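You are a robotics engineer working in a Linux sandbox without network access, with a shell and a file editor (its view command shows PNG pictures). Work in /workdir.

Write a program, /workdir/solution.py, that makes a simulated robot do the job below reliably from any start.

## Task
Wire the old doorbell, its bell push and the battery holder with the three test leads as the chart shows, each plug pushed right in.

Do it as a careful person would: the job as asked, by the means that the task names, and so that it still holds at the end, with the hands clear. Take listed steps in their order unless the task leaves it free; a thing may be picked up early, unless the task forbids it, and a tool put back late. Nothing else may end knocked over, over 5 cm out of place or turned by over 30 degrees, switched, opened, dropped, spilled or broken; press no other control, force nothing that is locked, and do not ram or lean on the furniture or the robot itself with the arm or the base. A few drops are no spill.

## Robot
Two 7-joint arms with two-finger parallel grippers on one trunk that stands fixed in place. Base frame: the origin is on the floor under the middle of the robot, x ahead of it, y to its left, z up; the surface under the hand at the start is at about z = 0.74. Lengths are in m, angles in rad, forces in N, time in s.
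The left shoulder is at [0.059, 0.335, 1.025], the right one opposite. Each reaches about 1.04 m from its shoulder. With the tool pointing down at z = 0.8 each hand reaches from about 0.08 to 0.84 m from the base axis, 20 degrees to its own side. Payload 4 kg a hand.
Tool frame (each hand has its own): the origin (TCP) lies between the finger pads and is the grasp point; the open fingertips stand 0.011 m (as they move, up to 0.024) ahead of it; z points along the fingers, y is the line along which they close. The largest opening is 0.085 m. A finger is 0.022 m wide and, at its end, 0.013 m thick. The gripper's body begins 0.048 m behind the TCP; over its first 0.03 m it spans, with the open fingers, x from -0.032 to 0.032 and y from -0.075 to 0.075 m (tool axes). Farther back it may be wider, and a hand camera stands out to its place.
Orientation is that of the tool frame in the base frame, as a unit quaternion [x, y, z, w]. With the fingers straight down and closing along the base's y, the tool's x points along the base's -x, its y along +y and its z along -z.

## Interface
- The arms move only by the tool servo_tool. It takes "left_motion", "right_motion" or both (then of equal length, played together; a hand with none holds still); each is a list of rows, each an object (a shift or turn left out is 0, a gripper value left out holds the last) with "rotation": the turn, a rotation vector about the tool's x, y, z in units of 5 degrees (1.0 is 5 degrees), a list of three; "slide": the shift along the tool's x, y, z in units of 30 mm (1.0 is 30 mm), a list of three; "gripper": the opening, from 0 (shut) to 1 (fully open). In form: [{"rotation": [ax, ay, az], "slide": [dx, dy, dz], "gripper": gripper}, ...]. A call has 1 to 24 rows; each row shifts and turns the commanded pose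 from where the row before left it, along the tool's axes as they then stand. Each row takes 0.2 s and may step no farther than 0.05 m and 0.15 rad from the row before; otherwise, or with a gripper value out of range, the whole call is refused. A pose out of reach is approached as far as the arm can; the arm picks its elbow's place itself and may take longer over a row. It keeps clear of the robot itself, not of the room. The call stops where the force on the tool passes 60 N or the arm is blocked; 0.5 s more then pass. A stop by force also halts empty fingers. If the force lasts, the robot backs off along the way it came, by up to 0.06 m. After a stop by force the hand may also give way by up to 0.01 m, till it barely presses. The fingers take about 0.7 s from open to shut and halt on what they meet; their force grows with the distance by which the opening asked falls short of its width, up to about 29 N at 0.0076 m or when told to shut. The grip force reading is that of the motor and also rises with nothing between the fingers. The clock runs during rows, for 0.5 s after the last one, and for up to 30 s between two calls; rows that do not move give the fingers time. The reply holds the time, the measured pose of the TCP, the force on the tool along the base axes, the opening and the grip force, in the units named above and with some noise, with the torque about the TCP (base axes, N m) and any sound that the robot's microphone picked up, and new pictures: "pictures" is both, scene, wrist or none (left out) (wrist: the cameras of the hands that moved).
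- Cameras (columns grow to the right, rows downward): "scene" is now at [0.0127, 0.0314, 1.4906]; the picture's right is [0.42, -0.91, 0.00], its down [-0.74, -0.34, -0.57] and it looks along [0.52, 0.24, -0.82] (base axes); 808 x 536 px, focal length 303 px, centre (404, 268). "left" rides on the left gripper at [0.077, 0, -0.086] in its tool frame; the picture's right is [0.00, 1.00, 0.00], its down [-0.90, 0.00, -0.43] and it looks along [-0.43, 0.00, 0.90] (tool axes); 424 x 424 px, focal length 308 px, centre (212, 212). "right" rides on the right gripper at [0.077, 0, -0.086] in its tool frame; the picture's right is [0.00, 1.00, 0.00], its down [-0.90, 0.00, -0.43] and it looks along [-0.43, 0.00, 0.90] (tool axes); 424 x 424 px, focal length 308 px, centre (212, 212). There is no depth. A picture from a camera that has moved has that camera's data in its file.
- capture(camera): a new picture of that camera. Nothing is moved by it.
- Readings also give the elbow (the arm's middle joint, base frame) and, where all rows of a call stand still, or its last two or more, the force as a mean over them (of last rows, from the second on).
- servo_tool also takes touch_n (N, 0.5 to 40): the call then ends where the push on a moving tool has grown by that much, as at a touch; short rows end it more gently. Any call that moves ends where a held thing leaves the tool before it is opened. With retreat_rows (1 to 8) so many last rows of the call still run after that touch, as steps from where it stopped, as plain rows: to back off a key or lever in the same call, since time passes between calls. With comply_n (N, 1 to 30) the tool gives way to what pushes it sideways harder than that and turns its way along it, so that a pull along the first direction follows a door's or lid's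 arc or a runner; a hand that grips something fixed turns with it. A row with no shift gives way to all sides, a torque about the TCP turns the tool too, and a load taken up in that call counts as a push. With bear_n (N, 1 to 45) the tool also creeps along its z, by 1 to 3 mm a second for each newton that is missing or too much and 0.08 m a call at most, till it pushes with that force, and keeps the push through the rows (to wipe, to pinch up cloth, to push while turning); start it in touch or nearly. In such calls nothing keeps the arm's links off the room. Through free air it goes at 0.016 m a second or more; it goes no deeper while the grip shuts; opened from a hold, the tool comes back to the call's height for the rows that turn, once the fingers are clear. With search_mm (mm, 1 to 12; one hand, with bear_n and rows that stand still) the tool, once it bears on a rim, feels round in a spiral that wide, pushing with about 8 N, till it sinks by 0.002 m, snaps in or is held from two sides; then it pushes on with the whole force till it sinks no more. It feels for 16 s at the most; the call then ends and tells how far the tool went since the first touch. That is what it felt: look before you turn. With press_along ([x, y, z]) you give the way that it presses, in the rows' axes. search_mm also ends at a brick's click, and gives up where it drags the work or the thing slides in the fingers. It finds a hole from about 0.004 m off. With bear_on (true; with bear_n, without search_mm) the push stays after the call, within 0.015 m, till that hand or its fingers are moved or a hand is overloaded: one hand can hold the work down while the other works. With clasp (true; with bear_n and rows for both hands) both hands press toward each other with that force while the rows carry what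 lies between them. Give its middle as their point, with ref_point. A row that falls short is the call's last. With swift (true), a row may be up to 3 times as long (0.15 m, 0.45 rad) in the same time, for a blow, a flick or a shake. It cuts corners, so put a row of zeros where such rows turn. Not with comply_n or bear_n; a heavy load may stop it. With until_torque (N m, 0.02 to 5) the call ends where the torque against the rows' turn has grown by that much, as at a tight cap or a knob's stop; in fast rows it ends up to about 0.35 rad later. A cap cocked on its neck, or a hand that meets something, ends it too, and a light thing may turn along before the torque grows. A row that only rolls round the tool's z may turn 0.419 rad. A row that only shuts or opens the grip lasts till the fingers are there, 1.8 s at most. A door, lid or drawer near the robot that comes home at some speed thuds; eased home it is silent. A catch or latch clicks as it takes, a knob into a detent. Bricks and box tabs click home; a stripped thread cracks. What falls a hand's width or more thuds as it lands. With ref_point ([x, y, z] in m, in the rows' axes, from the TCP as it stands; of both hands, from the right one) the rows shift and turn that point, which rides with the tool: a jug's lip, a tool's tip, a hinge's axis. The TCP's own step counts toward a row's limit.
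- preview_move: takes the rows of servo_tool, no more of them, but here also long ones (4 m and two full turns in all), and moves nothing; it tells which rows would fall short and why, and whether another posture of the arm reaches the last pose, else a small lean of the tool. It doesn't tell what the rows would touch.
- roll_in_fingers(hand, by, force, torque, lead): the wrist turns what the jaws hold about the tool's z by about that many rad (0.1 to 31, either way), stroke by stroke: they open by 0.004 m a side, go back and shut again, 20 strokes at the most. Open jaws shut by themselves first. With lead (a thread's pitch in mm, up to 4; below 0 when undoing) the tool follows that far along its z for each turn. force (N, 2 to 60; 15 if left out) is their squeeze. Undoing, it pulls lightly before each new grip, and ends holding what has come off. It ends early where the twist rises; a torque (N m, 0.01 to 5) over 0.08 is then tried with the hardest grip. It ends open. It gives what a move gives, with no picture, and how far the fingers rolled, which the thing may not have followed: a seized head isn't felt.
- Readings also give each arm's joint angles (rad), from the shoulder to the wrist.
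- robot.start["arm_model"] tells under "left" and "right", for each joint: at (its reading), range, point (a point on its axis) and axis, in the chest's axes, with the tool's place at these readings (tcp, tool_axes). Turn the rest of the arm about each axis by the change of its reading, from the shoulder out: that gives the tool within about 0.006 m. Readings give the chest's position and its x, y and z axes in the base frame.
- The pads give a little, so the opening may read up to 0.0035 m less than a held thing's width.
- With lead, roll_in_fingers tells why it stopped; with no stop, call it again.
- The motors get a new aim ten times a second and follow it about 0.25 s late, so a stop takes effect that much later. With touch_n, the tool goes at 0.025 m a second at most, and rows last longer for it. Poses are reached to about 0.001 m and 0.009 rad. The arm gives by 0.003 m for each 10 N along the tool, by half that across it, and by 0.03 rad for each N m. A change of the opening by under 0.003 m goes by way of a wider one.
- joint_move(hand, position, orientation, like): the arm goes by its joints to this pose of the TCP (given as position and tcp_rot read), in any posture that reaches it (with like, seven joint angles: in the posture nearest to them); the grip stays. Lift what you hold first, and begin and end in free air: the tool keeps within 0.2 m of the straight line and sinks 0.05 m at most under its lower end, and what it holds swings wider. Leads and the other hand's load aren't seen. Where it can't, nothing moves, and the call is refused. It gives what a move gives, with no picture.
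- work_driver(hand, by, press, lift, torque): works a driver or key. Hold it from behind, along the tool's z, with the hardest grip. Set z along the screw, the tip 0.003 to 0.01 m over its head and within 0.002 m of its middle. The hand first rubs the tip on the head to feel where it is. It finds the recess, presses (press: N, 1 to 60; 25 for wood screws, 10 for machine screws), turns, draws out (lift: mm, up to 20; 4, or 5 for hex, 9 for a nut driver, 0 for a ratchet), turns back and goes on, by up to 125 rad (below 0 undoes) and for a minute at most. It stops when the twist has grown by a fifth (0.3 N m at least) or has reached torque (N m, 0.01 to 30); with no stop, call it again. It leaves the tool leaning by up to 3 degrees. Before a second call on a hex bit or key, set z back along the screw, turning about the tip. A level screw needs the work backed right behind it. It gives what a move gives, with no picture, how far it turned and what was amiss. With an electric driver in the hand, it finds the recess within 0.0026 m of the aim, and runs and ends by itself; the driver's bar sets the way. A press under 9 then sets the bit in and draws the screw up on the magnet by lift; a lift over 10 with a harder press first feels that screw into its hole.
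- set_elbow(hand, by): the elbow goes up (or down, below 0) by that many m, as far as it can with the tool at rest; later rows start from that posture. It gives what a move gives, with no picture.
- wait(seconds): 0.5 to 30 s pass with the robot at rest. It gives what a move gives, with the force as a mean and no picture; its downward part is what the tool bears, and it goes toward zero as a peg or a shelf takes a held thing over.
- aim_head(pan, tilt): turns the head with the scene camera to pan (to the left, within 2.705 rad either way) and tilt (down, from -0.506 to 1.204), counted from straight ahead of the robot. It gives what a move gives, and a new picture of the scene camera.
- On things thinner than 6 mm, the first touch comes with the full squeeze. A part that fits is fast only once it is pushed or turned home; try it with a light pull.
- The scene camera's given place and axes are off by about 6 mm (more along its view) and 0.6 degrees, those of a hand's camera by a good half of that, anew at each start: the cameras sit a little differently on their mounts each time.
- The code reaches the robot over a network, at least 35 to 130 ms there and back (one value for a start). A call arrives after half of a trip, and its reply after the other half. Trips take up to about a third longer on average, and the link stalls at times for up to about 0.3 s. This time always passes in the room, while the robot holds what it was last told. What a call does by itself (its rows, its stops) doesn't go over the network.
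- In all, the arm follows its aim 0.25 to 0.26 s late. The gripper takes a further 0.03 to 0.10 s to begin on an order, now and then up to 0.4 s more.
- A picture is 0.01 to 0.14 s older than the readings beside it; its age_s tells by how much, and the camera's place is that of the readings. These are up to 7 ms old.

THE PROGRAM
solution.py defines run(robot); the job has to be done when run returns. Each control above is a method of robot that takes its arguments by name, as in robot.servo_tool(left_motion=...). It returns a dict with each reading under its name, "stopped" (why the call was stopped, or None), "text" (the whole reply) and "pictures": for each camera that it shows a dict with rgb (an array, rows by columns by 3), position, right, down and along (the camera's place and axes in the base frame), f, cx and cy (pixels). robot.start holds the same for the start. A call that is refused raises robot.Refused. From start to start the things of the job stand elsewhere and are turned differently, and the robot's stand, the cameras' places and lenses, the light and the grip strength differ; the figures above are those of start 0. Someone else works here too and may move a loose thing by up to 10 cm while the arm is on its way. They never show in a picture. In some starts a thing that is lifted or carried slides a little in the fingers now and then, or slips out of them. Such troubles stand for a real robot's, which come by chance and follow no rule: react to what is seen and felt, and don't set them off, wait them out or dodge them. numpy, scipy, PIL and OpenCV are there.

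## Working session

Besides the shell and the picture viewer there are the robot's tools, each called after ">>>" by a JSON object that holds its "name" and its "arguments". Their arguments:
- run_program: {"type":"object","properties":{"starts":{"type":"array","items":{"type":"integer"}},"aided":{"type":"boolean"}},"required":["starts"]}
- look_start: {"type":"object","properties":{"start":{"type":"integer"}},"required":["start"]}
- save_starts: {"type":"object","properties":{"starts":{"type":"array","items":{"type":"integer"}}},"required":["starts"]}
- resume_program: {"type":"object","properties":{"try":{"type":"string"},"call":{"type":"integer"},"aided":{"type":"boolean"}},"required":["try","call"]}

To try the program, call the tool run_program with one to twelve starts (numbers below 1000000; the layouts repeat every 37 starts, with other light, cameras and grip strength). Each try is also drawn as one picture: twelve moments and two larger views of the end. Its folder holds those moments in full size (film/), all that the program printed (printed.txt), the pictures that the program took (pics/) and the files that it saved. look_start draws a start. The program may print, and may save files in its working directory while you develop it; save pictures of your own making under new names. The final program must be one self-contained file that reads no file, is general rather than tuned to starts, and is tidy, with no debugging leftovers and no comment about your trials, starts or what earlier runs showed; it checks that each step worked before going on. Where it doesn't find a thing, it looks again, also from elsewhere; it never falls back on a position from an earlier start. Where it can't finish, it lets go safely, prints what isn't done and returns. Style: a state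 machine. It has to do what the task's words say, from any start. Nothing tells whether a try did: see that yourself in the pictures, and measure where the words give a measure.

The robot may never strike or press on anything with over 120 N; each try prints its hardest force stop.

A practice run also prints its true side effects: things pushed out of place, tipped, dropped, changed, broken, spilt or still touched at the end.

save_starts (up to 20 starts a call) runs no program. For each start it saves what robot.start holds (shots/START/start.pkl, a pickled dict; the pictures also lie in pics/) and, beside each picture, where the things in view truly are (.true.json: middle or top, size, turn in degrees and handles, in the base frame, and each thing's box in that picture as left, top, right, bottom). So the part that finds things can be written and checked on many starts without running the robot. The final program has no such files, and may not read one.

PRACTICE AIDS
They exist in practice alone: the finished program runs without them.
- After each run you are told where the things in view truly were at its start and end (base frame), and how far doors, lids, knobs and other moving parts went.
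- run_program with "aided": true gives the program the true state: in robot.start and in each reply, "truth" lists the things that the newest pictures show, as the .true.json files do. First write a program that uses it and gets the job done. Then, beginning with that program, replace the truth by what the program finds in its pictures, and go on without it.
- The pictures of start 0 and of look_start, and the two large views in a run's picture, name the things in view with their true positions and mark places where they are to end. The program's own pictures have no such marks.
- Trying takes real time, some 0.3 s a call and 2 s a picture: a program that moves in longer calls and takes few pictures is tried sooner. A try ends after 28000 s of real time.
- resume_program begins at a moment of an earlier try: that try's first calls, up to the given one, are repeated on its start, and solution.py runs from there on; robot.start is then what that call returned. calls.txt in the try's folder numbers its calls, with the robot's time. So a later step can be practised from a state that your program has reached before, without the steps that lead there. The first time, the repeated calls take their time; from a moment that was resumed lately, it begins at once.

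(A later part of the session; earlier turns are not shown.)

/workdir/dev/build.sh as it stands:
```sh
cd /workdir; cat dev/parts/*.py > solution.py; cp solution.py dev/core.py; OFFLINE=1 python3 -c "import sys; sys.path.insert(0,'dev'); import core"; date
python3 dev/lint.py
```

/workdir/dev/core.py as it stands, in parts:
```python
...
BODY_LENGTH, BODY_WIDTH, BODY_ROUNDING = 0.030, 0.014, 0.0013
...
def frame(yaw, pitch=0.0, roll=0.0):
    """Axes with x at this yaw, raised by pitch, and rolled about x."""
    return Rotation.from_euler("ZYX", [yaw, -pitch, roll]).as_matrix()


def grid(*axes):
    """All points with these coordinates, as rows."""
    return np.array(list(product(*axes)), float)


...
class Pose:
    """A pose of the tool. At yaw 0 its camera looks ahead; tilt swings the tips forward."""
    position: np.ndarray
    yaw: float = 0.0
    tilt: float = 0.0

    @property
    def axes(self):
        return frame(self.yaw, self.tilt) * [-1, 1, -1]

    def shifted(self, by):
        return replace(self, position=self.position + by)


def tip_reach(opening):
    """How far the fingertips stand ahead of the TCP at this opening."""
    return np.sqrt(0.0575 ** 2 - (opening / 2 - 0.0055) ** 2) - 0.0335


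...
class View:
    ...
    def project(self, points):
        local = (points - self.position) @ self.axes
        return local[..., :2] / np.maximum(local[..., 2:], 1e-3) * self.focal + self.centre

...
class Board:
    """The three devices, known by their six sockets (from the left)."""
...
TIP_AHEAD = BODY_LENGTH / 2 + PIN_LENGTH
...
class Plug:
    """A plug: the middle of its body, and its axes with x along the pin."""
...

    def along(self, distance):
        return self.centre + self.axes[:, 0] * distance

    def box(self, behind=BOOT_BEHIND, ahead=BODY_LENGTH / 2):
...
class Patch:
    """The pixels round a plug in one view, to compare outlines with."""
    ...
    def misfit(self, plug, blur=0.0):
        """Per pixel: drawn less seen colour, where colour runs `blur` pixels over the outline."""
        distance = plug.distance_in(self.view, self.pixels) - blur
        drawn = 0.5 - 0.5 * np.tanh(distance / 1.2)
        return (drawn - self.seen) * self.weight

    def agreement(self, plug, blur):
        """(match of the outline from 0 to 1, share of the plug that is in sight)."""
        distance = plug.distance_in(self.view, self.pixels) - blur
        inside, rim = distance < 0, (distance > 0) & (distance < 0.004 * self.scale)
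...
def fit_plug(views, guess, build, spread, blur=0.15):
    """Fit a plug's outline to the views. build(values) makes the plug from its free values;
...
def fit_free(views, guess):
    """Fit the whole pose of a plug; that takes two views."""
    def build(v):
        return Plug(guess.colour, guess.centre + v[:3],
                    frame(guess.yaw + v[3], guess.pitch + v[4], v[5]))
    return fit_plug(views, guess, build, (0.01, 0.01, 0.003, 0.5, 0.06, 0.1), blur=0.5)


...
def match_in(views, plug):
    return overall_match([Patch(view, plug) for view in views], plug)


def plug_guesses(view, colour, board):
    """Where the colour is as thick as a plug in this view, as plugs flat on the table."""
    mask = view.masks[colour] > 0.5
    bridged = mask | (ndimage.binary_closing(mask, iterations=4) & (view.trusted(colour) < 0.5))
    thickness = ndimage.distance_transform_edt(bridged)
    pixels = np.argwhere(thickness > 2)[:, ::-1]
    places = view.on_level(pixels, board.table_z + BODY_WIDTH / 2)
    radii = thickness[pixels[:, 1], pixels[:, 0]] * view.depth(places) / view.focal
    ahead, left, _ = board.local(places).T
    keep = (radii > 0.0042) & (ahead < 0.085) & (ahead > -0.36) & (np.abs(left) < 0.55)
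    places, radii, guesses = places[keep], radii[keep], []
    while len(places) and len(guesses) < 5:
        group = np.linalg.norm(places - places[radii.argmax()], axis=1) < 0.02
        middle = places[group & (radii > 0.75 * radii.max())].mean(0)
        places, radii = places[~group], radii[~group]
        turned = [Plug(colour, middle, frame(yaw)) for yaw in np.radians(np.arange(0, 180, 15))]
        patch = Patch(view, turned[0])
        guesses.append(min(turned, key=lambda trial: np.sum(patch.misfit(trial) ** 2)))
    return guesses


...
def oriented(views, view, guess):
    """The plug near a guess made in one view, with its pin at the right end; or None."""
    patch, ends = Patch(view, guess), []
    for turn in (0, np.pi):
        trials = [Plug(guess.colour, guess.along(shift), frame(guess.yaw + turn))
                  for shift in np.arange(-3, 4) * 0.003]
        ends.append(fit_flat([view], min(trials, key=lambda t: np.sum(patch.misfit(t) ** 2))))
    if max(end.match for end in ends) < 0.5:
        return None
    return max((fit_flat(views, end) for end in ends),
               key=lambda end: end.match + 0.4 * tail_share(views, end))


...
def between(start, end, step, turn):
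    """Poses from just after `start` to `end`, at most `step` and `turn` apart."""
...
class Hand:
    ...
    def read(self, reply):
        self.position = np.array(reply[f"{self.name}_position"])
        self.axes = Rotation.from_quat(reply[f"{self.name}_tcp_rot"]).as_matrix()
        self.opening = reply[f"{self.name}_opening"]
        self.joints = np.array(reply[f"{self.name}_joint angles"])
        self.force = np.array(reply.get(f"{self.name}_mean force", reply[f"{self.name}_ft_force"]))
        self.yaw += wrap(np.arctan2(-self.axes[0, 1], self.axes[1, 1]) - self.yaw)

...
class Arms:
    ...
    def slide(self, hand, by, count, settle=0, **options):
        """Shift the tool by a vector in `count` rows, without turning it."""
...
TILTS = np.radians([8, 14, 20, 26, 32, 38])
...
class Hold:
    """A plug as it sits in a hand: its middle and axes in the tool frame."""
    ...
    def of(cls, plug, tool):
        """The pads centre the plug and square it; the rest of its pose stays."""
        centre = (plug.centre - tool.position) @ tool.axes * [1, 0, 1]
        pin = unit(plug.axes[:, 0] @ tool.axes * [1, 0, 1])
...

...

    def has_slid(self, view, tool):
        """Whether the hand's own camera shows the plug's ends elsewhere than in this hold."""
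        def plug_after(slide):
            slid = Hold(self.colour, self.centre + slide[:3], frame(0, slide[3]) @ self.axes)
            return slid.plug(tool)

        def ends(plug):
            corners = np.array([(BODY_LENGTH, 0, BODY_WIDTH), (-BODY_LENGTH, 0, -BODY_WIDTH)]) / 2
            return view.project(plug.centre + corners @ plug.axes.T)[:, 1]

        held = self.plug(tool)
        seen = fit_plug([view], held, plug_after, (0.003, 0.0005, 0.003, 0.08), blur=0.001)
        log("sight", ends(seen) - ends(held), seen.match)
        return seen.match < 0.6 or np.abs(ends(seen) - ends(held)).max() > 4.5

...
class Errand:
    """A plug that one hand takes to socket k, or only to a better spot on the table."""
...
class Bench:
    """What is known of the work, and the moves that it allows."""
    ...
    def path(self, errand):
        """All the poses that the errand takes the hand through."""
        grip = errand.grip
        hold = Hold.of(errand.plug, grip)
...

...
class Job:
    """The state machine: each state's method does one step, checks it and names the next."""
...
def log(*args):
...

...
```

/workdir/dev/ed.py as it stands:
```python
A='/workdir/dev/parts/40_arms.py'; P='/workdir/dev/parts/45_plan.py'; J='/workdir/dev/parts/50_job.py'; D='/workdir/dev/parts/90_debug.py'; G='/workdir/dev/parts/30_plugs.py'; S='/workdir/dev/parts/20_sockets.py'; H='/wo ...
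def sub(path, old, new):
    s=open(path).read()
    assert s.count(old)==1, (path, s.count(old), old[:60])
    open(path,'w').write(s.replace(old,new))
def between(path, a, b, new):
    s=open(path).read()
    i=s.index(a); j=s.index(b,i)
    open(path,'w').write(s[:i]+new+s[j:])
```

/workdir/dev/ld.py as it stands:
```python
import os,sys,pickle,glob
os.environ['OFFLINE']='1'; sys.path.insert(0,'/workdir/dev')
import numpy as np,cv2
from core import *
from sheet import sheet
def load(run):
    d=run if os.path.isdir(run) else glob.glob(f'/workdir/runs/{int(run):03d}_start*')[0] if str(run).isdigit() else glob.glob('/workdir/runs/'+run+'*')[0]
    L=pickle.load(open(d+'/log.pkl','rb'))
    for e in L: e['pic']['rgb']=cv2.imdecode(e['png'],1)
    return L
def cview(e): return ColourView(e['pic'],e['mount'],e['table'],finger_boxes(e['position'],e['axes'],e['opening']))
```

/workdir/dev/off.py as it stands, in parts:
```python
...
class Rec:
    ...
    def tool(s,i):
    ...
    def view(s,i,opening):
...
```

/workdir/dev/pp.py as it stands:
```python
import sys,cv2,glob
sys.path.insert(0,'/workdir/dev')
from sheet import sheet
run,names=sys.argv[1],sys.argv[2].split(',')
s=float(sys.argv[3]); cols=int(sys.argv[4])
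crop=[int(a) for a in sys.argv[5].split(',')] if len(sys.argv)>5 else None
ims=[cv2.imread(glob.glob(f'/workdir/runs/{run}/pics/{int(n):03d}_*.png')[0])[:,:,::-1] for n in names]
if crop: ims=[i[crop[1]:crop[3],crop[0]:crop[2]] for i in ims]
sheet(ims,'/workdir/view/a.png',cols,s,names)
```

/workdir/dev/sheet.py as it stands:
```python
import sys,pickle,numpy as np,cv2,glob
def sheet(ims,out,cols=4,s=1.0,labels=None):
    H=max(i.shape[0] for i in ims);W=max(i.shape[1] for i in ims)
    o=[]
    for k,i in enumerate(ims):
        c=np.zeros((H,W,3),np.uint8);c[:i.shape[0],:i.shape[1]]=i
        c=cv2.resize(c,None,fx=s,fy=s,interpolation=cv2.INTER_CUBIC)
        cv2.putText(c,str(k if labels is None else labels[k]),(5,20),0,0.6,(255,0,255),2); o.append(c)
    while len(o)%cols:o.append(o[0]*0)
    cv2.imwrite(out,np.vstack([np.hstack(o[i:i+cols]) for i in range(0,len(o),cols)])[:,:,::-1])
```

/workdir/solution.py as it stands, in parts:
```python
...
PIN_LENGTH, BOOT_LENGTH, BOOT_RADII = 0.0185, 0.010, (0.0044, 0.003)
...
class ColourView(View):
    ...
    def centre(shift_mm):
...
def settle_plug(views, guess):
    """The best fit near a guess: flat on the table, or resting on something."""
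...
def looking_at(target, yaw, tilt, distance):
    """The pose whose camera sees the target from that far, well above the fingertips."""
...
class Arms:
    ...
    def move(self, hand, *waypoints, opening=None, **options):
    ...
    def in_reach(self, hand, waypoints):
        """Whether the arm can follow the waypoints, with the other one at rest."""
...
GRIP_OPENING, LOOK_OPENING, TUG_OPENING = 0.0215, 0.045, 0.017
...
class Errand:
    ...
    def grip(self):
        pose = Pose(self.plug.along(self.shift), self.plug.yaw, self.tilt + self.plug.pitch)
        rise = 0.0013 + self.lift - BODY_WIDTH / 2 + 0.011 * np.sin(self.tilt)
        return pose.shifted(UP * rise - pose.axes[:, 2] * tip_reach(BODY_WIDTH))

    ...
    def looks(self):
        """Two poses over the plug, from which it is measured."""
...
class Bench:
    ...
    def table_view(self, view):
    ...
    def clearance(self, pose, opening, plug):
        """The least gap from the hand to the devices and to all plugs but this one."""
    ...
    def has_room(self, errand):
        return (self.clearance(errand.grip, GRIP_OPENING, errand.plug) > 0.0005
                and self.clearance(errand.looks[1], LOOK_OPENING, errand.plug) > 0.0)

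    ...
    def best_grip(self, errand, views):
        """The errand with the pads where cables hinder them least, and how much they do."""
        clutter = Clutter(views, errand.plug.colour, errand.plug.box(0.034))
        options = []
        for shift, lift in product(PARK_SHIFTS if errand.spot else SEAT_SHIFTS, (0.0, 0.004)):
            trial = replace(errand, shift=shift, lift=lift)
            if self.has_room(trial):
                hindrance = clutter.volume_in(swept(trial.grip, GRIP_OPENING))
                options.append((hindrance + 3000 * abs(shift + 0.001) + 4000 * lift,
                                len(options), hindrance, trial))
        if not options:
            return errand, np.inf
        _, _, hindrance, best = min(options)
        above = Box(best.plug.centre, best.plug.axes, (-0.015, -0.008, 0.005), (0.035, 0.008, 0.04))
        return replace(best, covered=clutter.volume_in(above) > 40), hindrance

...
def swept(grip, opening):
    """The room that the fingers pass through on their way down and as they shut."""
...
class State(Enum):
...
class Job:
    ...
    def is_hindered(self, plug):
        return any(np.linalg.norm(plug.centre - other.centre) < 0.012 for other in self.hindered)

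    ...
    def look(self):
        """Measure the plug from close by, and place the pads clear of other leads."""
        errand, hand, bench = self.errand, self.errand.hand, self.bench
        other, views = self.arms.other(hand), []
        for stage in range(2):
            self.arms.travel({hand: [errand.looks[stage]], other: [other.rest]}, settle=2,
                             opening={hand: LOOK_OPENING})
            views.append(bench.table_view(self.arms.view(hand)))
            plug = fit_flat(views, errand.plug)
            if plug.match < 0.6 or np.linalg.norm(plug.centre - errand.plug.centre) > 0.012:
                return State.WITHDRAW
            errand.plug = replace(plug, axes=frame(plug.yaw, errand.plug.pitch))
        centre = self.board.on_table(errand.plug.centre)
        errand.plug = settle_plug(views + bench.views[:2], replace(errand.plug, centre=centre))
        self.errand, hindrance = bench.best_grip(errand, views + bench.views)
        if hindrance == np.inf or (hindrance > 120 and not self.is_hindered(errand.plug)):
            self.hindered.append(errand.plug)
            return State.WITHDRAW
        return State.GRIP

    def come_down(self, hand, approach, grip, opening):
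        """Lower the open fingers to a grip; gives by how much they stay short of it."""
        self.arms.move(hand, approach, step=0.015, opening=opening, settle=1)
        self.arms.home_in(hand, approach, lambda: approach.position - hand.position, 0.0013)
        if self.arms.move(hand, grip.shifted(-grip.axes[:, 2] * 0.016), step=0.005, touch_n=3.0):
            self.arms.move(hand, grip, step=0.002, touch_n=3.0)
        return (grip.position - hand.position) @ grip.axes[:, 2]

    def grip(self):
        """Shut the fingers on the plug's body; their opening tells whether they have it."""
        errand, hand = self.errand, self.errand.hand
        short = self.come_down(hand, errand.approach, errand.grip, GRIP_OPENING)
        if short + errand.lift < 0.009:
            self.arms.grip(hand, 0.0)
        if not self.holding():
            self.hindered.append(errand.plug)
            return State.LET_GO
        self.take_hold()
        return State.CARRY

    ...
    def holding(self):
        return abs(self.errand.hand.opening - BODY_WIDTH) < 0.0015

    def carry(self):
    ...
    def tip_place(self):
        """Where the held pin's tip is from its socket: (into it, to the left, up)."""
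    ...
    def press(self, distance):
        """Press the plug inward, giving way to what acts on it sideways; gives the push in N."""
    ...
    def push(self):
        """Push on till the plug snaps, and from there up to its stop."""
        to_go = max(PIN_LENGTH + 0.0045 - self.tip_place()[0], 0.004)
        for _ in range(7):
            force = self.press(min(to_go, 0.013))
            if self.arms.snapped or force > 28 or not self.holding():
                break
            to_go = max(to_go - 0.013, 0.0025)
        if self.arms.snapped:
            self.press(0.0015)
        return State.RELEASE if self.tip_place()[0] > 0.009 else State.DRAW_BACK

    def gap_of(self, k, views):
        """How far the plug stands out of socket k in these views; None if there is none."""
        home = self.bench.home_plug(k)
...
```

```bash
cd /workdir/dev && cat > t_183.py <<'E'
from off import *
R=Rec('027_start481792'); b=R.bench
t=R.tool(183); v=R.view(183,0.014)
plug=Plug('blue',np.array([0.5308,0.0347,0.7473]),frame(np.radians(-31)))
for sh in (-0.001,0.0015,-0.004):
    e=Errand(plug,4,b.hands[1],TILTS[1],sh); h=Hold.of(plug,e.grip)
    tip=(h.plug(t).along(TIP_AHEAD)-R.board.sockets[4])*1000
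    print(sh,tip.round(1),np.degrees(h.plug(t).pitch).round(1)); print(h.has_slid(v,t), match_in([v],h.plug(t)))
    P=Patch(v,h.plug(t)); res=[]
    for s in grid(np.arange(-4,5)*0.002,[0],np.arange(-3,4)*0.002,np.arange(-6,7)*0.12):
        q=Hold(h.colour,h.centre+s[:3],frame(0,s[3])@h.axes).plug(t); res.append((np.sum(P.misfit(q)**2),s[0]*1000,s[2]*1000,np.degrees(q.pitch)))
    print(np.sum(P.misfit(h.plug(t))**2)); print(np.array(sorted(res)[:6]).round(0))
E
python3 t_183.py 2>&1 | cut -c1-200; cd ..;  python3 dev/pp.py 027_start481792 43,73,124,150,183,302,409,502 3 4 150,200,275,370
```

```text
-0.001 [-18.1   0.3   1.4] -0.9
[0 0s p0] sight [-0.2 -5.4] 0.915
True 0.8830934140662229
112.6691373186751
[[81. -2.  6. 33.]
 [81. -2.  6. 40.]
 [81.  0.  4. 40.]
 [82. -2.  6. 27.]
 [82.  0.  4. 33.]
 [84.  0.  4. 27.]]
0.0015 [-20.6   0.3   1.5] -0.9
[0 0s p0] sight [3.1 -0.7] 0.9123
False 0.8609157347676719
123.77490071711257
[[95. -4.  6. 33.]
 [95. -4.  6. 40.]
 [95. -2.  4. 40.]
 [96. -4.  6. 27.]
 [97. -2.  4. 33.]
 [98. -2.  4. 27.]]
-0.004 [-15.1   0.3   1.4] -0.9
[0 0s p0] sight [-4.2 -10.2] 0.9166
True 0.8107541081356198
159.9682059075901
[[72.  2.  4. 40.]
 [72.  2.  4. 33.]
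 [73.  2.  4. 27.]
 [74.  0.  6. 33.]
 [74.  0.  6. 27.]
 [74.  4.  2. 40.]]
```

View /workdir/view/a.png

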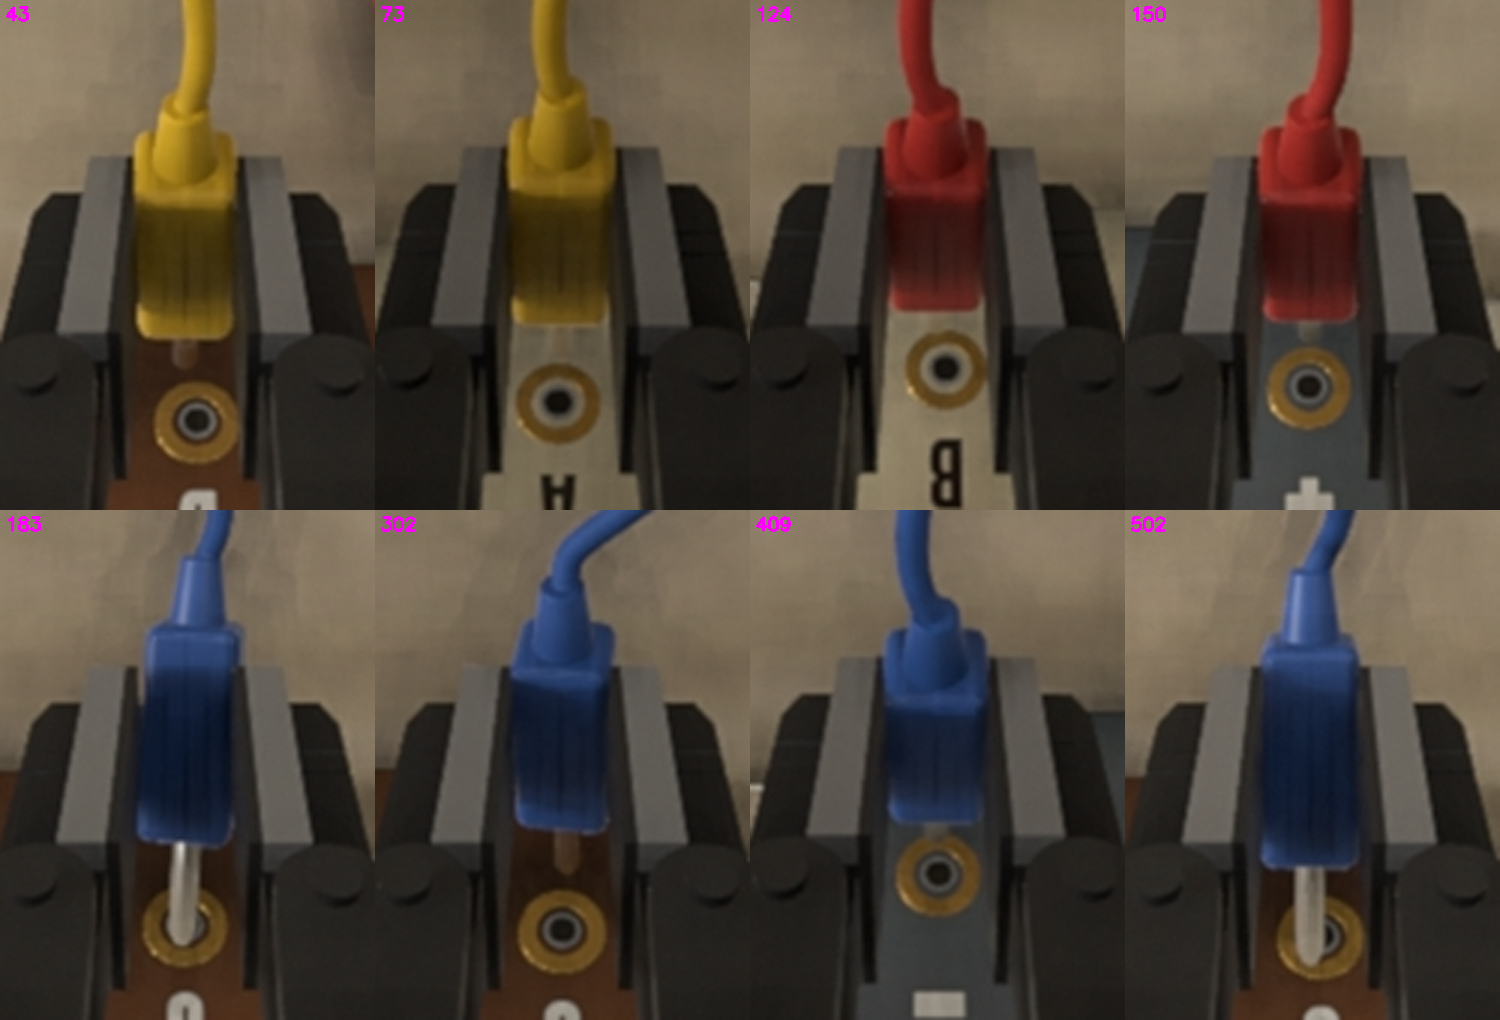

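```bash
cd /workdir && python3 - <<'E'
import glob,re,numpy as np
S=[];NS=[]
for f in sorted(glob.glob('runs/*/log.txt')):
    n=int(f.split('/')[1][:3])
    if n<16: continue
    L=open(f).read().splitlines(); prev=0
    for l in L:
        if 'entered' in l or 'gripped' in l: prev=0
        if '] pushed' in l:
            N=[float(x) for x in re.findall(r'-?\d+\.?\d*(?:e-?\d+)?',l.split('pushed')[1])]
            if N[-1]==1 and not prev: S.append((N[0],-N[3]))
            if N[-1]==0: NS.append((f.split('/')[1],N[0],-N[3]))
            prev=N[-1]
S=np.array(S); print(len(S),np.percentile(S,[0,1,10,50,90,99,100],axis=0).round(1).T); print(NS)
E
cd dev; cat > t_slid.py <<'E'
from off import *
from multiprocessing import Pool
class T: pass
def stat(v,h,t):
    def after(s): return Hold(h.colour,h.centre+s[:3],frame(0,s[3])@h.axes).plug(t)
    P=Patch(v,h.plug(t)); out=[]
    for p in (0,0.6,-0.6):
        s0=min(grid(np.arange(-3,4)*0.002,[0],np.arange(-2,3)*0.003,[p]),key=lambda s:np.sum(P.misfit(after(s))**2))
        q=fit_plug([v],after(s0),lambda s:after(s0+s),(0.003,0.0005,0.003,0.03),blur=0.001)
        out+=[np.sum(P.misfit(q)**2),np.degrees(q.pitch)]
    return np.array(out)
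def job(d):
    r=[]
    for i,e in enumerate(load(d)):
        if e['state']=='ALIGN' and e['hold']:
            t=T(); t.position=e['position']; t.axes=e['axes']; h=Hold(*e['hold'])
            r.append((d[14:],i,h.colour,stat(cview(e),h,t)))
    return r
if __name__=='__main__':
    ds=[d for n in (17,19,23,24) for d in glob.glob(f'/workdir/runs/{n:03d}_*') if os.path.exists(d+'/log.pkl')]
    with Pool(os.cpu_count()) as p: r=sum(p.map(job,ds),[])
    print(len(r))
    for k in (2,4):
        print('ratio',np.percentile([x[3][k]/x[3][0] for x in r],[0,1,5,25,50,90]).round(2))
        for x in sorted(r,key=lambda x:x[3][k]/x[3][0])[:8]: print(x[:3],x[3].round(0))
    R=Rec('027_start481792'); b=R.bench
    plug=Plug('blue',np.array([0.5308,0.0347,0.7473]),frame(np.radians(-31)))
    for i in (183,302,502):
        h=Hold.of(plug,Errand(plug,4,b.hands[1],TILTS[1],-0.001).grip); print(i,stat(R.view(i,0.014),h,R.tool(i)).round(0))
E
nproc; time OMP_NUM_THREADS=1 OPENBLAS_NUM_THREADS=1 python3 t_slid.py
```

```text
355 [[15.4 15.9 16.4 17.2 17.9 18.3 19.3]
 [ 7.8  8.4 10.5 13.9 17.  20.  22.8]]
[('016_start11', 12.3, 23.5), ('016_start11', 14.4, 23.0), ('016_start17', 15.5, 20.0), ('016_start4', 15.0, 19.8), ('017_start31', 13.8, 22.3), ('017_start31', 15.7, 19.9), ('019_start44', 13.3, 22.8), ('019_start64', 13.1, 20.5), ('019_start64', 13.5, 20.2), ('019_start64', 15.1, 20.5), ('024_start4446', 12.1, 26.3), ('024_start4446', 13.4, 28.2)]
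2
241
ratio [0.65 0.75 0.9  0.93 0.95 1.07]
('024_start104', 30, 'red') [ 88.   3.  58.  34. 305. -29.]
('024_start104', 62, 'red') [ 86.   3.  58.  35. 296. -27.]
('017_start8', 42, 'red') [ 82.   3.  60.  34. 266. -25.]
('017_start28', 36, 'red') [ 81.   2.  64.  34. 276. -27.]
('023_start95', 35, 'blue') [ 93.   1.  78.  35. 190. -23.]
('019_start44', 56, 'red') [106.   2.  90.  35. 262. -22.]
('019_start44', 55, 'red') [103.   3.  88.  35. 257. -22.]
('019_start44', 54, 'red') [108.   2.  92.  35. 260. -22.]
ratio [1.15 1.41 1.68 1.91 2.09 2.58]
('019_start40', 28, 'blue') [134.   1. 161.  34. 154. -41.]
('024_start98', 26, 'blue') [135.   2. 173.  33. 165. -43.]
('017_start24', 26, 'blue') [111.   0. 118.  35. 156. -43.]
('024_start97', 21, 'yellow') [146.   0. 136.  35. 206. -22.]
('024_start4446', 57, 'blue') [106.   1. 128.  34. 152. -44.]
('019_start62', 62, 'blue') [241.   0. 232.  35. 357. -26.]
('019_start44', 26, 'yellow') [146.   2. 133.  35. 217. -20.]
('023_start4446', 53, 'blue') [109.   1. 125.  34. 170. -43.]
183 [ 79.   1.  56.  34. 260. -27.]
302 [ 94.   2.  82.  35. 247. -27.]
502 [ 90.   3.  62.  34. 291. -27.]
real	3m35.819s
user	6m12.301s
sys	0m2.092s
```

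```bash
cd /workdir/dev && cat > t_z.py <<'E'
from off import *
items=[('024_start104',30),('024_start104',62),('017_start8',42),('017_start28',36),('023_start95',35),('019_start44',56),('019_start44',55),('019_start44',54),('019_start62',62),('016_start17',None)]
ims=[];names=[]
for d,i in items:
    if i is None: continue
    e=load('/workdir/runs/'+d)[i]; ims.append(e['pic']['rgb'][190:370,150:275]); names.append(f'{d[9:]}/{i}')
sheet(ims,'/workdir/view/a.png',5,2.5,names)
E
python3 t_z.py; cd ..; grep -h -B4 -A1 "sight \[[^]]*\]" runs/024_start104/log.txt runs/017_start8/log.txt runs/017_start28/log.txt runs/019_start62/log.txt runs/016_start17/log.txt| grep -E "sight|carried" | awk '/carried/{c=$0} /sight/{s=$0; gsub(/.*sight \[/,"",s); split(s,a,/[ \]]+/); if (a[1]>4.5||a[1]<-4.5||a[2]>4.5||a[2]<-4.5||a[3]<0.6) print c, "|", $0}'
```

```text
[96 188s p30] carried True [-0.5 -0.7 0.1] 0.0142 | [97 188s p31] sight [-4.4 -9.8] 0.8852
[207 380s p62] carried True [-0.3 0.1 0.9] 0.014 | [208 380s p63] sight [-2.3 -7.7] 0.9078
[155 299s p42] carried True [0.5 0.0 -0.3] 0.0139 | [156 299s p43] sight [1.1 -5.0] 0.9242
[124 245s p36] carried True [-0.5 -0.3 -0.3] 0.0138 | [125 245s p37] sight [0.2 -5.0] 0.9449
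[158 304s p44] carried True [-0.4 0.9 -0.1] 0.0139 | [159 304s p45] sight [-0.8 -4.9] 0.9117
[188 342s p56] carried True [-1.6 0.9 -0.7] 0.014 | [189 342s p57] sight [7.3 3.2] 0.9249
```

View /workdir/view/a.png

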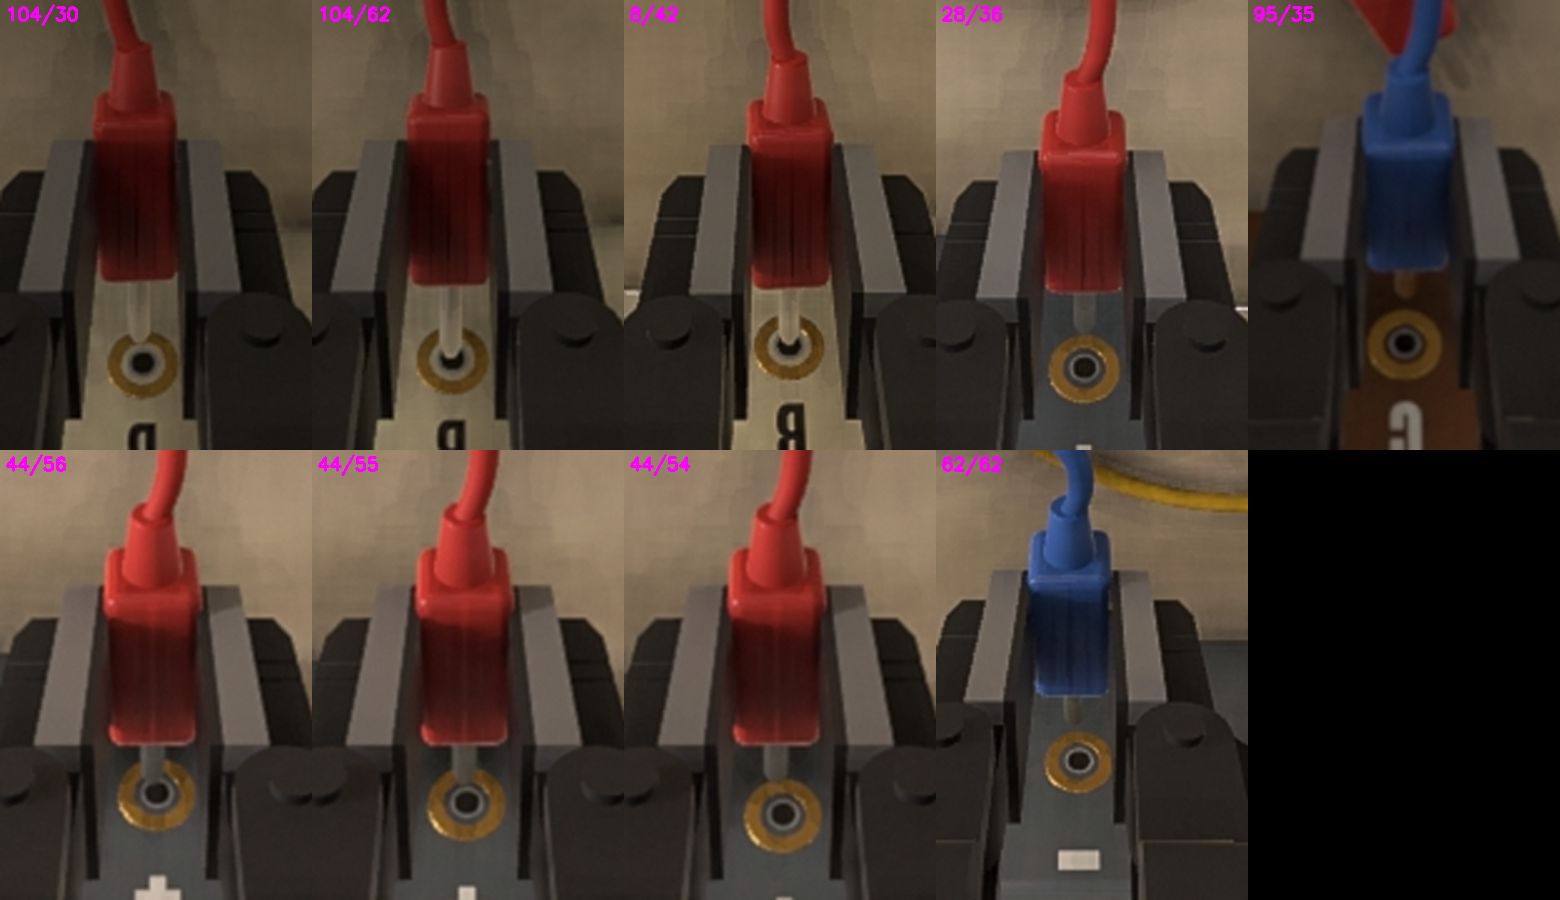

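```bash
cd /workdir/dev && cp -r parts keep/parts_final2 && python3 - <<'E'
from ed import *
sub(G,'''    def along(self, distance):
        return self.centre + self.axes[:, 0] * distance
''','''    @property
    def roll(self):
        return np.arctan2(self.axes[2, 1], self.axes[2, 2])

    @property
    def breadth(self):
        """How wide and high the body stands; more than its sides if it is rolled."""
        return BODY_WIDTH * (abs(np.cos(self.roll)) + abs(np.sin(self.roll)))

    def along(self, distance):
        return self.centre + self.axes[:, 0] * distance
''')
sub(G,'''        return (drawn - self.seen) * self.weight
''','''        return (drawn - self.seen) * self.weight

    def cost(self, plug):
        return np.sum(self.misfit(plug) ** 2)
''')
sub(G,"min(turned, key=lambda trial: np.sum(patch.misfit(trial) ** 2))","min(turned, key=patch.cost)")
sub(G,"min(trials, key=lambda t: np.sum(patch.misfit(t) ** 2))","min(trials, key=patch.cost)")
sub(G,'''frame(guess.yaw + v[3], guess.pitch + v[4], v[5]))
    return fit_plug(views, guess, build, (0.01, 0.01, 0.003, 0.5, 0.06, 0.1), blur=0.5)
''','''frame(guess.yaw + v[3], guess.pitch + v[4], guess.roll + v[5]))
    return fit_plug(views, guess, build, (0.01, 0.01, 0.003, 0.5, 0.06, 0.1), blur=0.5)


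def fit_aslant(views, guess):
    """Fit a plug that may be pitched and rolled far; that takes a view from its side."""
    patches = [Patch(view, guess) for view in views]
    trials = [replace(guess, axes=frame(guess.yaw, pitch, roll))
              for pitch, roll in grid(np.radians(np.arange(-40, 41, 10)), (-0.35, 0.0, 0.35))]
    return fit_free(views, min(trials, key=lambda trial: sum(p.cost(trial) for p in patches)))
''')
between(P,"    def has_slid(","    @property\n    def level_tilt",'''    def slid(self, slide):
        """This hold after a shift along the tool's axes and a turn between the pads."""
        return Hold(self.colour, self.centre + slide[:3], frame(0, slide[3]) @ self.axes)

    def seen_in(self, view, tool, turn):
        """The held plug as it best fits the view, turned between the pads by about that much."""
        patch = Patch(view, self.plug(tool))
        start = min(map(self.slid, grid(np.arange(-2, 3) * 0.002, [0], (0, 0.004), [turn])),
                    key=lambda hold: patch.cost(hold.plug(tool)))
        plug = fit_plug([view], start.plug(tool), lambda slide: start.slid(slide).plug(tool),
                        (0.003, 0.0005, 0.003, 0.03), blur=0.001)
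        return plug, patch.cost(plug)

    def has_slid(self, view, tool):
        """Whether the hand's own camera shows the plug's ends elsewhere, or its pin reared up."""
        def ends(plug):
            corners = np.array([(BODY_LENGTH, 0, BODY_WIDTH), (-BODY_LENGTH, 0, -BODY_WIDTH)]) / 2
            return view.project(plug.centre + corners @ plug.axes.T)[:, 1]

        seen, cost = self.seen_in(view, tool, 0.0)
        _, cost_reared = self.seen_in(view, tool, 0.6)
        moved = np.abs(ends(seen) - ends(self.plug(tool))).max()
        log("sight", ends(seen) - ends(self.plug(tool)), cost_reared / cost, seen.match)
        return seen.match < 0.6 or moved > 4.5 or cost_reared < 0.82 * cost

''')
E
sh build.sh; cat > t_slid.py <<'E'
from off import *
import core
from multiprocessing import Pool
class T: pass
def stat(v,h,t):
    out=[]
    core.log=lambda *a: out.extend([*a[1],a[2],a[3]])
    r=h.has_slid(v,t); return np.array(out+[r])
def job(d):
    r=[]
    for i,e in enumerate(load(d)):
        if e['state']=='ALIGN' and e['hold']:
            t=T(); t.position=e['position']; t.axes=e['axes']; h=Hold(*e['hold'])
            r.append((d[14:],i,h.colour,stat(cview(e),h,t)))
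    return r
if __name__=='__main__':
    ds=[d for n in (16,17,19,23,24) for d in glob.glob(f'/workdir/runs/{n:03d}_*') if os.path.exists(d+'/log.pkl')]
    with Pool(os.cpu_count()) as p: r=sum(p.map(job,ds),[])
    print(len(r)); A=np.array([x[3] for x in r]); print(np.percentile(A,[0,1,5,50,95,99,100],axis=0).round(2))
    for x in sorted(r,key=lambda x:x[3][2]):
        if x[3][4] or x[3][2]<0.88 or abs(x[3][:2]).max()>3.5: print(x[:3],x[3].round(2))
    R=Rec('027_start481792'); b=R.bench
    plug=Plug('blue',np.array([0.5308,0.0347,0.7473]),frame(np.radians(-31)))
    for sh in (-0.001,0.0015):
        h=Hold.of(plug,Errand(plug,4,b.hands[1],TILTS[1],sh).grip); print(stat(R.view(183,0.014),h,R.tool(183)).round(2))
E
time OMP_NUM_THREADS=1 OPENBLAS_NUM_THREADS=1 python3 t_slid.py
```

```text
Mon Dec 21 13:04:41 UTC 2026
unused: ['fit_aslant']
unused members: [('Plug', 'breadth')]
317
[[-4.72 -9.37  0.66  0.83  0.  ]
 [-2.72 -4.18  0.82  0.85  0.  ]
 [-1.74 -2.2   0.89  0.87  0.  ]
 [ 0.7   0.11  0.96  0.93  0.  ]
 [ 2.34  2.66  1.15  0.94  0.  ]
 [ 3.22  3.64  1.23  0.94  1.  ]
 [ 6.47  3.93  1.41  0.95  1.  ]]
('024_start104', 30, 'red') [-4.72 -9.37  0.66  0.89  1.  ]
('024_start104', 62, 'red') [-2.6  -6.94  0.67  0.89  1.  ]
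('017_start8', 42, 'red') [ 0.73 -4.31  0.73  0.91  1.  ]
('017_start28', 36, 'red') [ 0.33 -4.77  0.81  0.92  1.  ]
('019_start44', 55, 'red') [ 0.66 -2.72  0.85  0.93  0.  ]
('016_start21', 34, 'blue') [ 0.34 -0.55  0.86  0.94  0.  ]
('019_start44', 54, 'red') [-0.17 -3.34  0.87  0.93  0.  ]
('019_start44', 56, 'red') [-0.01 -3.51  0.87  0.93  0.  ]
('016_start11', 14, 'yellow') [ 0.08 -2.72  0.87  0.93  0.  ]
('017_start31', 49, 'red') [1.57 0.07 0.88 0.94 0.  ]
('023_start95', 35, 'blue') [-1.91 -1.68  0.88  0.92  0.  ]
('016_start17', 56, 'blue') [6.47 3.93 0.88 0.93 1.  ]
('016_start21', 46, 'red') [-4.19 -1.93  1.01  0.92  0.  ]
('019_start53', 32, 'yellow') [1.15 3.66 1.02 0.93 0.  ]
('024_start4446', 49, 'red') [0.37 3.66 1.1  0.93 0.  ]
('024_start4446', 46, 'red') [0.39 3.56 1.11 0.93 0.  ]
('024_start4446', 50, 'red') [0.35 3.75 1.13 0.93 0.  ]
[-0.51 -4.42  0.71  0.91  1.  ]
[ 2.6  -0.18  0.74  0.9   1.  ]
real	1m12.548s
user	2m11.004s
sys	0m1.719s
```

```bash
cd /workdir/dev && python3 - <<'E'
from ed import *
sub(P,'''        seen, cost = self.seen_in(view, tool, 0.0)
        _, cost_reared = self.seen_in(view, tool, 0.6)
        moved = np.abs(ends(seen) - ends(self.plug(tool))).max()
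        log("sight", ends(seen) - ends(self.plug(tool)), cost_reared / cost, seen.match)
''','''        by_edges = tool.opening > BODY_WIDTH + 0.002
        hold = replace(self, axes=self.axes @ frame(0, 0, by_edges * np.pi / 4))
        seen, cost = hold.seen_in(view, tool, 0.0)
        _, cost_reared = hold.seen_in(view, tool, 0.6)
        moved = np.abs(ends(seen) - ends(hold.plug(tool))).max()
        log("sight", ends(seen) - ends(hold.plug(tool)), cost_reared / cost, seen.match)
''')
sub(P,"rise = 0.0013 + self.lift - BODY_WIDTH / 2 + 0.011","rise = 0.0013 + self.lift - self.plug.breadth / 2 + 0.011")
sub(P,'''    @property
    def approach(self):''','''    @property
    def opening(self):
        return GRIP_OPENING + self.plug.breadth - BODY_WIDTH

    @property
    def approach(self):''')
sub(P,"self.clearance(errand.grip, GRIP_OPENING, errand.plug)","self.clearance(errand.grip, errand.opening, errand.plug)")
sub(P,"swept(trial.grip, GRIP_OPENING)","swept(trial.grip, trial.opening)")
sub(J,"self.come_down(hand, errand.approach, errand.grip, GRIP_OPENING)\n","self.come_down(hand, errand.approach, errand.grip, errand.opening)\n")
sub(J,'''        return any(np.linalg.norm(plug.centre - other.centre) < 0.012 for other in self.hindered)''',
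'''        return any(np.linalg.norm((plug.centre - other.centre)[:2]) < 0.013
                   for other in self.hindered)''')
sub(J,'''        errand.plug = settle_plug(views + bench.views[:2], replace(errand.plug, centre=centre))
''','''        errand.plug = settle_plug(views + bench.views[:2], replace(errand.plug, centre=centre))
        if errand.plug.centre[2] > centre[2] + 0.001:
            views += self.look_across(views)
''')
sub(J,'''    def come_down(self''','''    def look_across(self, views):
        """Measure a plug that does not lie flat from its side as well; gives the further views."""
        errand, hand, plug = self.errand, self.errand.hand, self.errand.plug
        high = errand.looks[0]
        yaws = sorted(plug.yaw + np.array([1.2, -1.2]), key=lambda yaw: abs(yaw - hand.side * 0.4))
        for yaw, distance in product(yaws, (0.19, 0.24)):
            pose = looking_at(plug.centre, yaw, np.radians(35), distance)
            if (self.bench.clearance(pose, LOOK_OPENING, plug) > 0.01
                    and self.arms.in_reach(hand, [high, pose, high])):
                self.arms.move(hand, high, pose, settle=3)
                across = [self.bench.table_view(self.arms.view(hand))]
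                self.arms.move(hand, high)
                errand.plug = fit_aslant(views + across, plug)
                log("across", plug, np.degrees(plug.roll), errand.plug, np.degrees(errand.plug.roll), np.degrees(yaw), distance)
                return across
        return []

    def come_down(self''')
sub(J,'''        return abs(self.errand.hand.opening - BODY_WIDTH) < 0.0015
''','''        """Whether the opening fits a plug's body: its sides, or its edges if it lay rolled."""
        widest = BODY_WIDTH * (np.sqrt(2) if abs(self.errand.plug.roll) > 0.15 else 1)
        return BODY_WIDTH - 0.0015 < self.errand.hand.opening < widest + 0.0015
''')
sub(J,'''        if self.arms.snapped:
            self.press(0.0015)
        return State.RELEASE if self.tip_place()[0] > 0.009 else State.DRAW_BACK
''','''        if self.arms.snapped:
            self.press(0.0015)
        elif self.tip_place()[0] > PIN_LENGTH + 0.0015:
            return State.DRAW_BACK       # the plug has given way in the fingers
        return State.RELEASE if self.tip_place()[0] > 0.009 else State.DRAW_BACK
''')
E
sh build.sh; cat > t_z.py <<'E'
from off import *
items=[('019_start62',44),('016_start17',56),('016_start21',34),('016_start21',46)]
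ims=[];names=[]
for d,i in items:
    e=load('/workdir/runs/'+d)[i]; ims.append(e['pic']['rgb'][190:370,150:275]); names.append(f'{d[9:]}/{i}')
sheet(ims,'/workdir/view/a.png',5,2.5,names)
R=Rec('027_start481792'); print(repr(R.board.sockets.tolist())); print({k:v.tolist() for k,v in R.mounts.items()}); print({k:v.tolist() for k,v in R.table.items()})
E
python3 t_z.py; ls ../shots | tr '\n' ' '; ls ../runs/029_start481792; cat ../runs/029_start481792/solution.py | head -20;  cat ../runs/029_start481792/printed.txt | cut -c1-600
```

```text
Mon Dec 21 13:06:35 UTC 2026
unused: []
unused members: []
[[0.7200180591580491, 0.23625889036202713, 0.7757647233844975], [0.7198518849349727, 0.1822611719994086, 0.7758351125919487], [0.719307470360797, 0.04620329200493908, 0.7762749582663897], [0.7193197742961923, -0.007785224349950561, 0.7761184628851229], [0.7186730185067756, -0.14383888442862727, 0.7768466778835095], [0.7187419609966085, -0.19778850116955052, 0.7767877168795875]]
{'left': [0.00011095942430851864, -0.0004495745498496312, -6.65747660716816e-05, 0.003201204754318633, -0.00253874712783918, -0.0009634323086171717], 'right': [-9.400101997427681e-05, -0.001909817039584059, -0.0014506900583907516, 0.00882544295576744, -0.001477575403170823, 0.00023708775505908787]}
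{'left': [131.0, 115.0, 92.0], 'right': [140.0, 125.0, 101.0]}
0 1 10 11 12 13 14 15 16 17 18 19 2 20 21 22 23 24 25 26 27 28 29 3 30 31 32 33 34 35 36 4 5 6 7 8 9 calls.txt
film
film.png
pics
printed.txt
solution.py
def run(robot):
    r = robot.start
    print({k: v for k, v in r.items() if k.startswith("right") or k in ("stopped", "heard")})
    r = robot.aim_head(pan=-0.2, tilt=0.85)
    robot.capture(camera="right")
    robot.capture(camera="left")
{'stopped': None, 'right_position': [0.6221, -0.1441, 0.7748], 'right_tcp_rot': [-0.251, 0.944, 0.056, 0.207], 'right_ft_force': [-0.5, -0.5, 0.5], 'right_mean force': [0.03, 0.06, 0.1], 'right_wrist_torque': [0.0, 0.04, 0.03], 'right_opening': 0.0, 'right_gripper_force': 18.8, 'right_joint angles': [-0.175, 0.932, -0.703, 1.773, 1.318, 0.415, 2.286], 'right_elbow': [0.3902, -0.3963, 1.2775], "right joints allow a turn about the tool's z of": [6.283, -0.873]}
```

View /workdir/view/a.png

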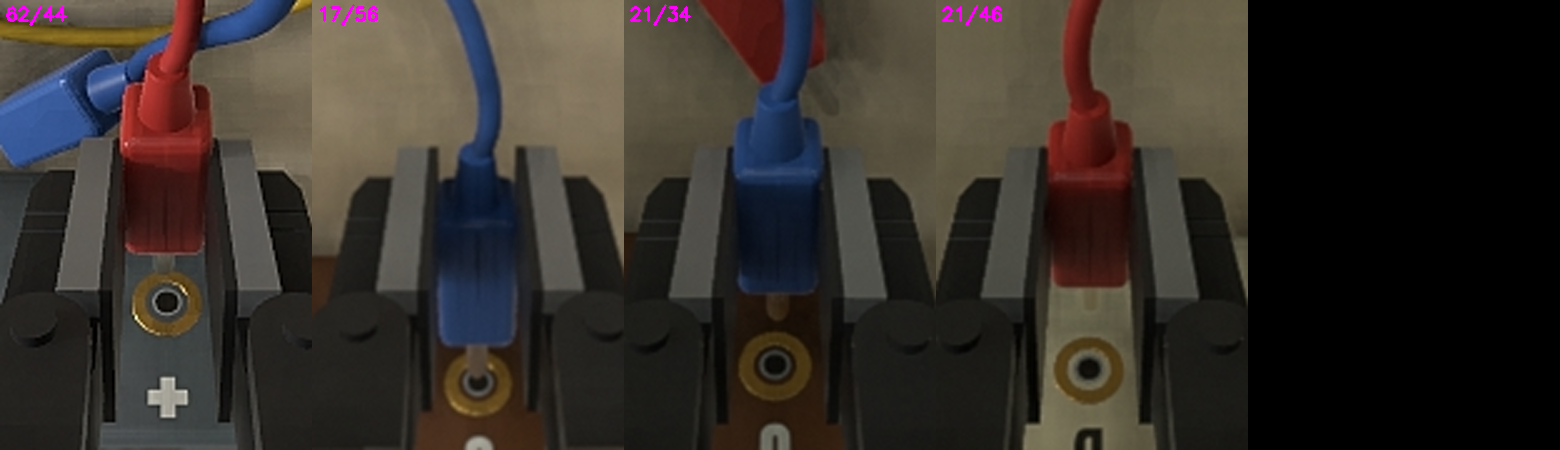

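```bash
cd /workdir/dev && cat > mkresume.py <<'E'
import sys
from off import *
run,seated=sys.argv[1],sys.argv[2]
R=Rec(run); st=pickle.load(open('/workdir/shots/15/start.pkl','rb'))
model={h:{'point':np.array(st['arm_model'][h]['point']).tolist(),'tcp':np.array(st['arm_model'][h]['tcp']).tolist()} for h in ('left','right')}
open('parts/95_resume.py','w').write(f'''

def _run(robot):
    model={model!r}
    robot.start.setdefault("arm_model", model)
    robot.start.setdefault("chest position", {np.array(st["chest position"]).tolist()!r})
    job = Job(robot)
    job.board = Board(np.array({R.board.sockets.tolist()!r}))
    job.bench = Bench(job.board, job.arms.hands)
    job.bench.seated = set({eval(seated)!r})
    for hand in job.arms.hands:
        hand.mount = np.array({ {k:v.tolist() for k,v in R.mounts.items()}!r}[hand.name])
        hand.table_colour = np.array({ {k:v.tolist() for k,v in R.table.items()}!r}[hand.name])
    job.run()
''')
E
python3 mkresume.py 027_start481792 '[0,1,2,5]' && sh build.sh 2>&1 | head; sed -n 272,274p ../runs/027_start481792/calls.txt
```

```text
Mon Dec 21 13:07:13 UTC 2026
unused: []
unused members: []
272 444.0 s servo_tool
273 444.1 s capture
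274 444.2 s capture
```

>>> {"name": "resume_program", "arguments": {"try": "027_start481792", "call": 272}}

```text
start 481792: the program ran to its end; ended at 913 s after 336 calls; force stops 0; side effects: none; picture: runs/030_start481792/film.png
truly, at the start (base frame, m): red test lead middle [0.56, -0.125, 0.743]; red test plug middle [0.633, -0.042, 0.747], turned -74.0 degrees; red test plug middle [0.666, -0.158, 0.747], turned -74.0 degrees; blue test lead middle [0.518, 0.123, 0.744]; blue test plug middle [0.626, 0.152, 0.747], turned -106.0 degrees; blue test plug middle [0.587, 0.039, 0.747], turned -107.0 degrees; yellow test lead middle [0.503, 0.025, 0.743]; yellow test plug middle [0.686, 0.235, 0.747], turned -101.0 degrees; yellow test plug middle [0.59, -0.241, 0.747], turned -102.0 degrees
truly, at the end (base frame, m): red test lead middle [0.621, 0.115, 0.765]; red test plug middle [0.712, 0.183, 0.776], turned -90.0 degrees; red test plug middle [0.712, 0.047, 0.776], turned -90.0 degrees; blue test lead middle [0.624, -0.061, 0.775]; blue test plug middle [0.712, -0.007, 0.776], turned -90.0 degrees; blue test plug middle [0.712, -0.143, 0.776], turned -119.0 degrees; yellow test lead middle [0.566, -0.002, 0.751]; yellow test plug middle [0.712, 0.237, 0.776], turned -90.0 degrees; yellow test plug middle [0.712, -0.197, 0.776], turned -90.0 degrees
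The blue plug for bell C has missed the hole.
The blue plug for bell C has missed the hole.
All six plugs are right in.
```

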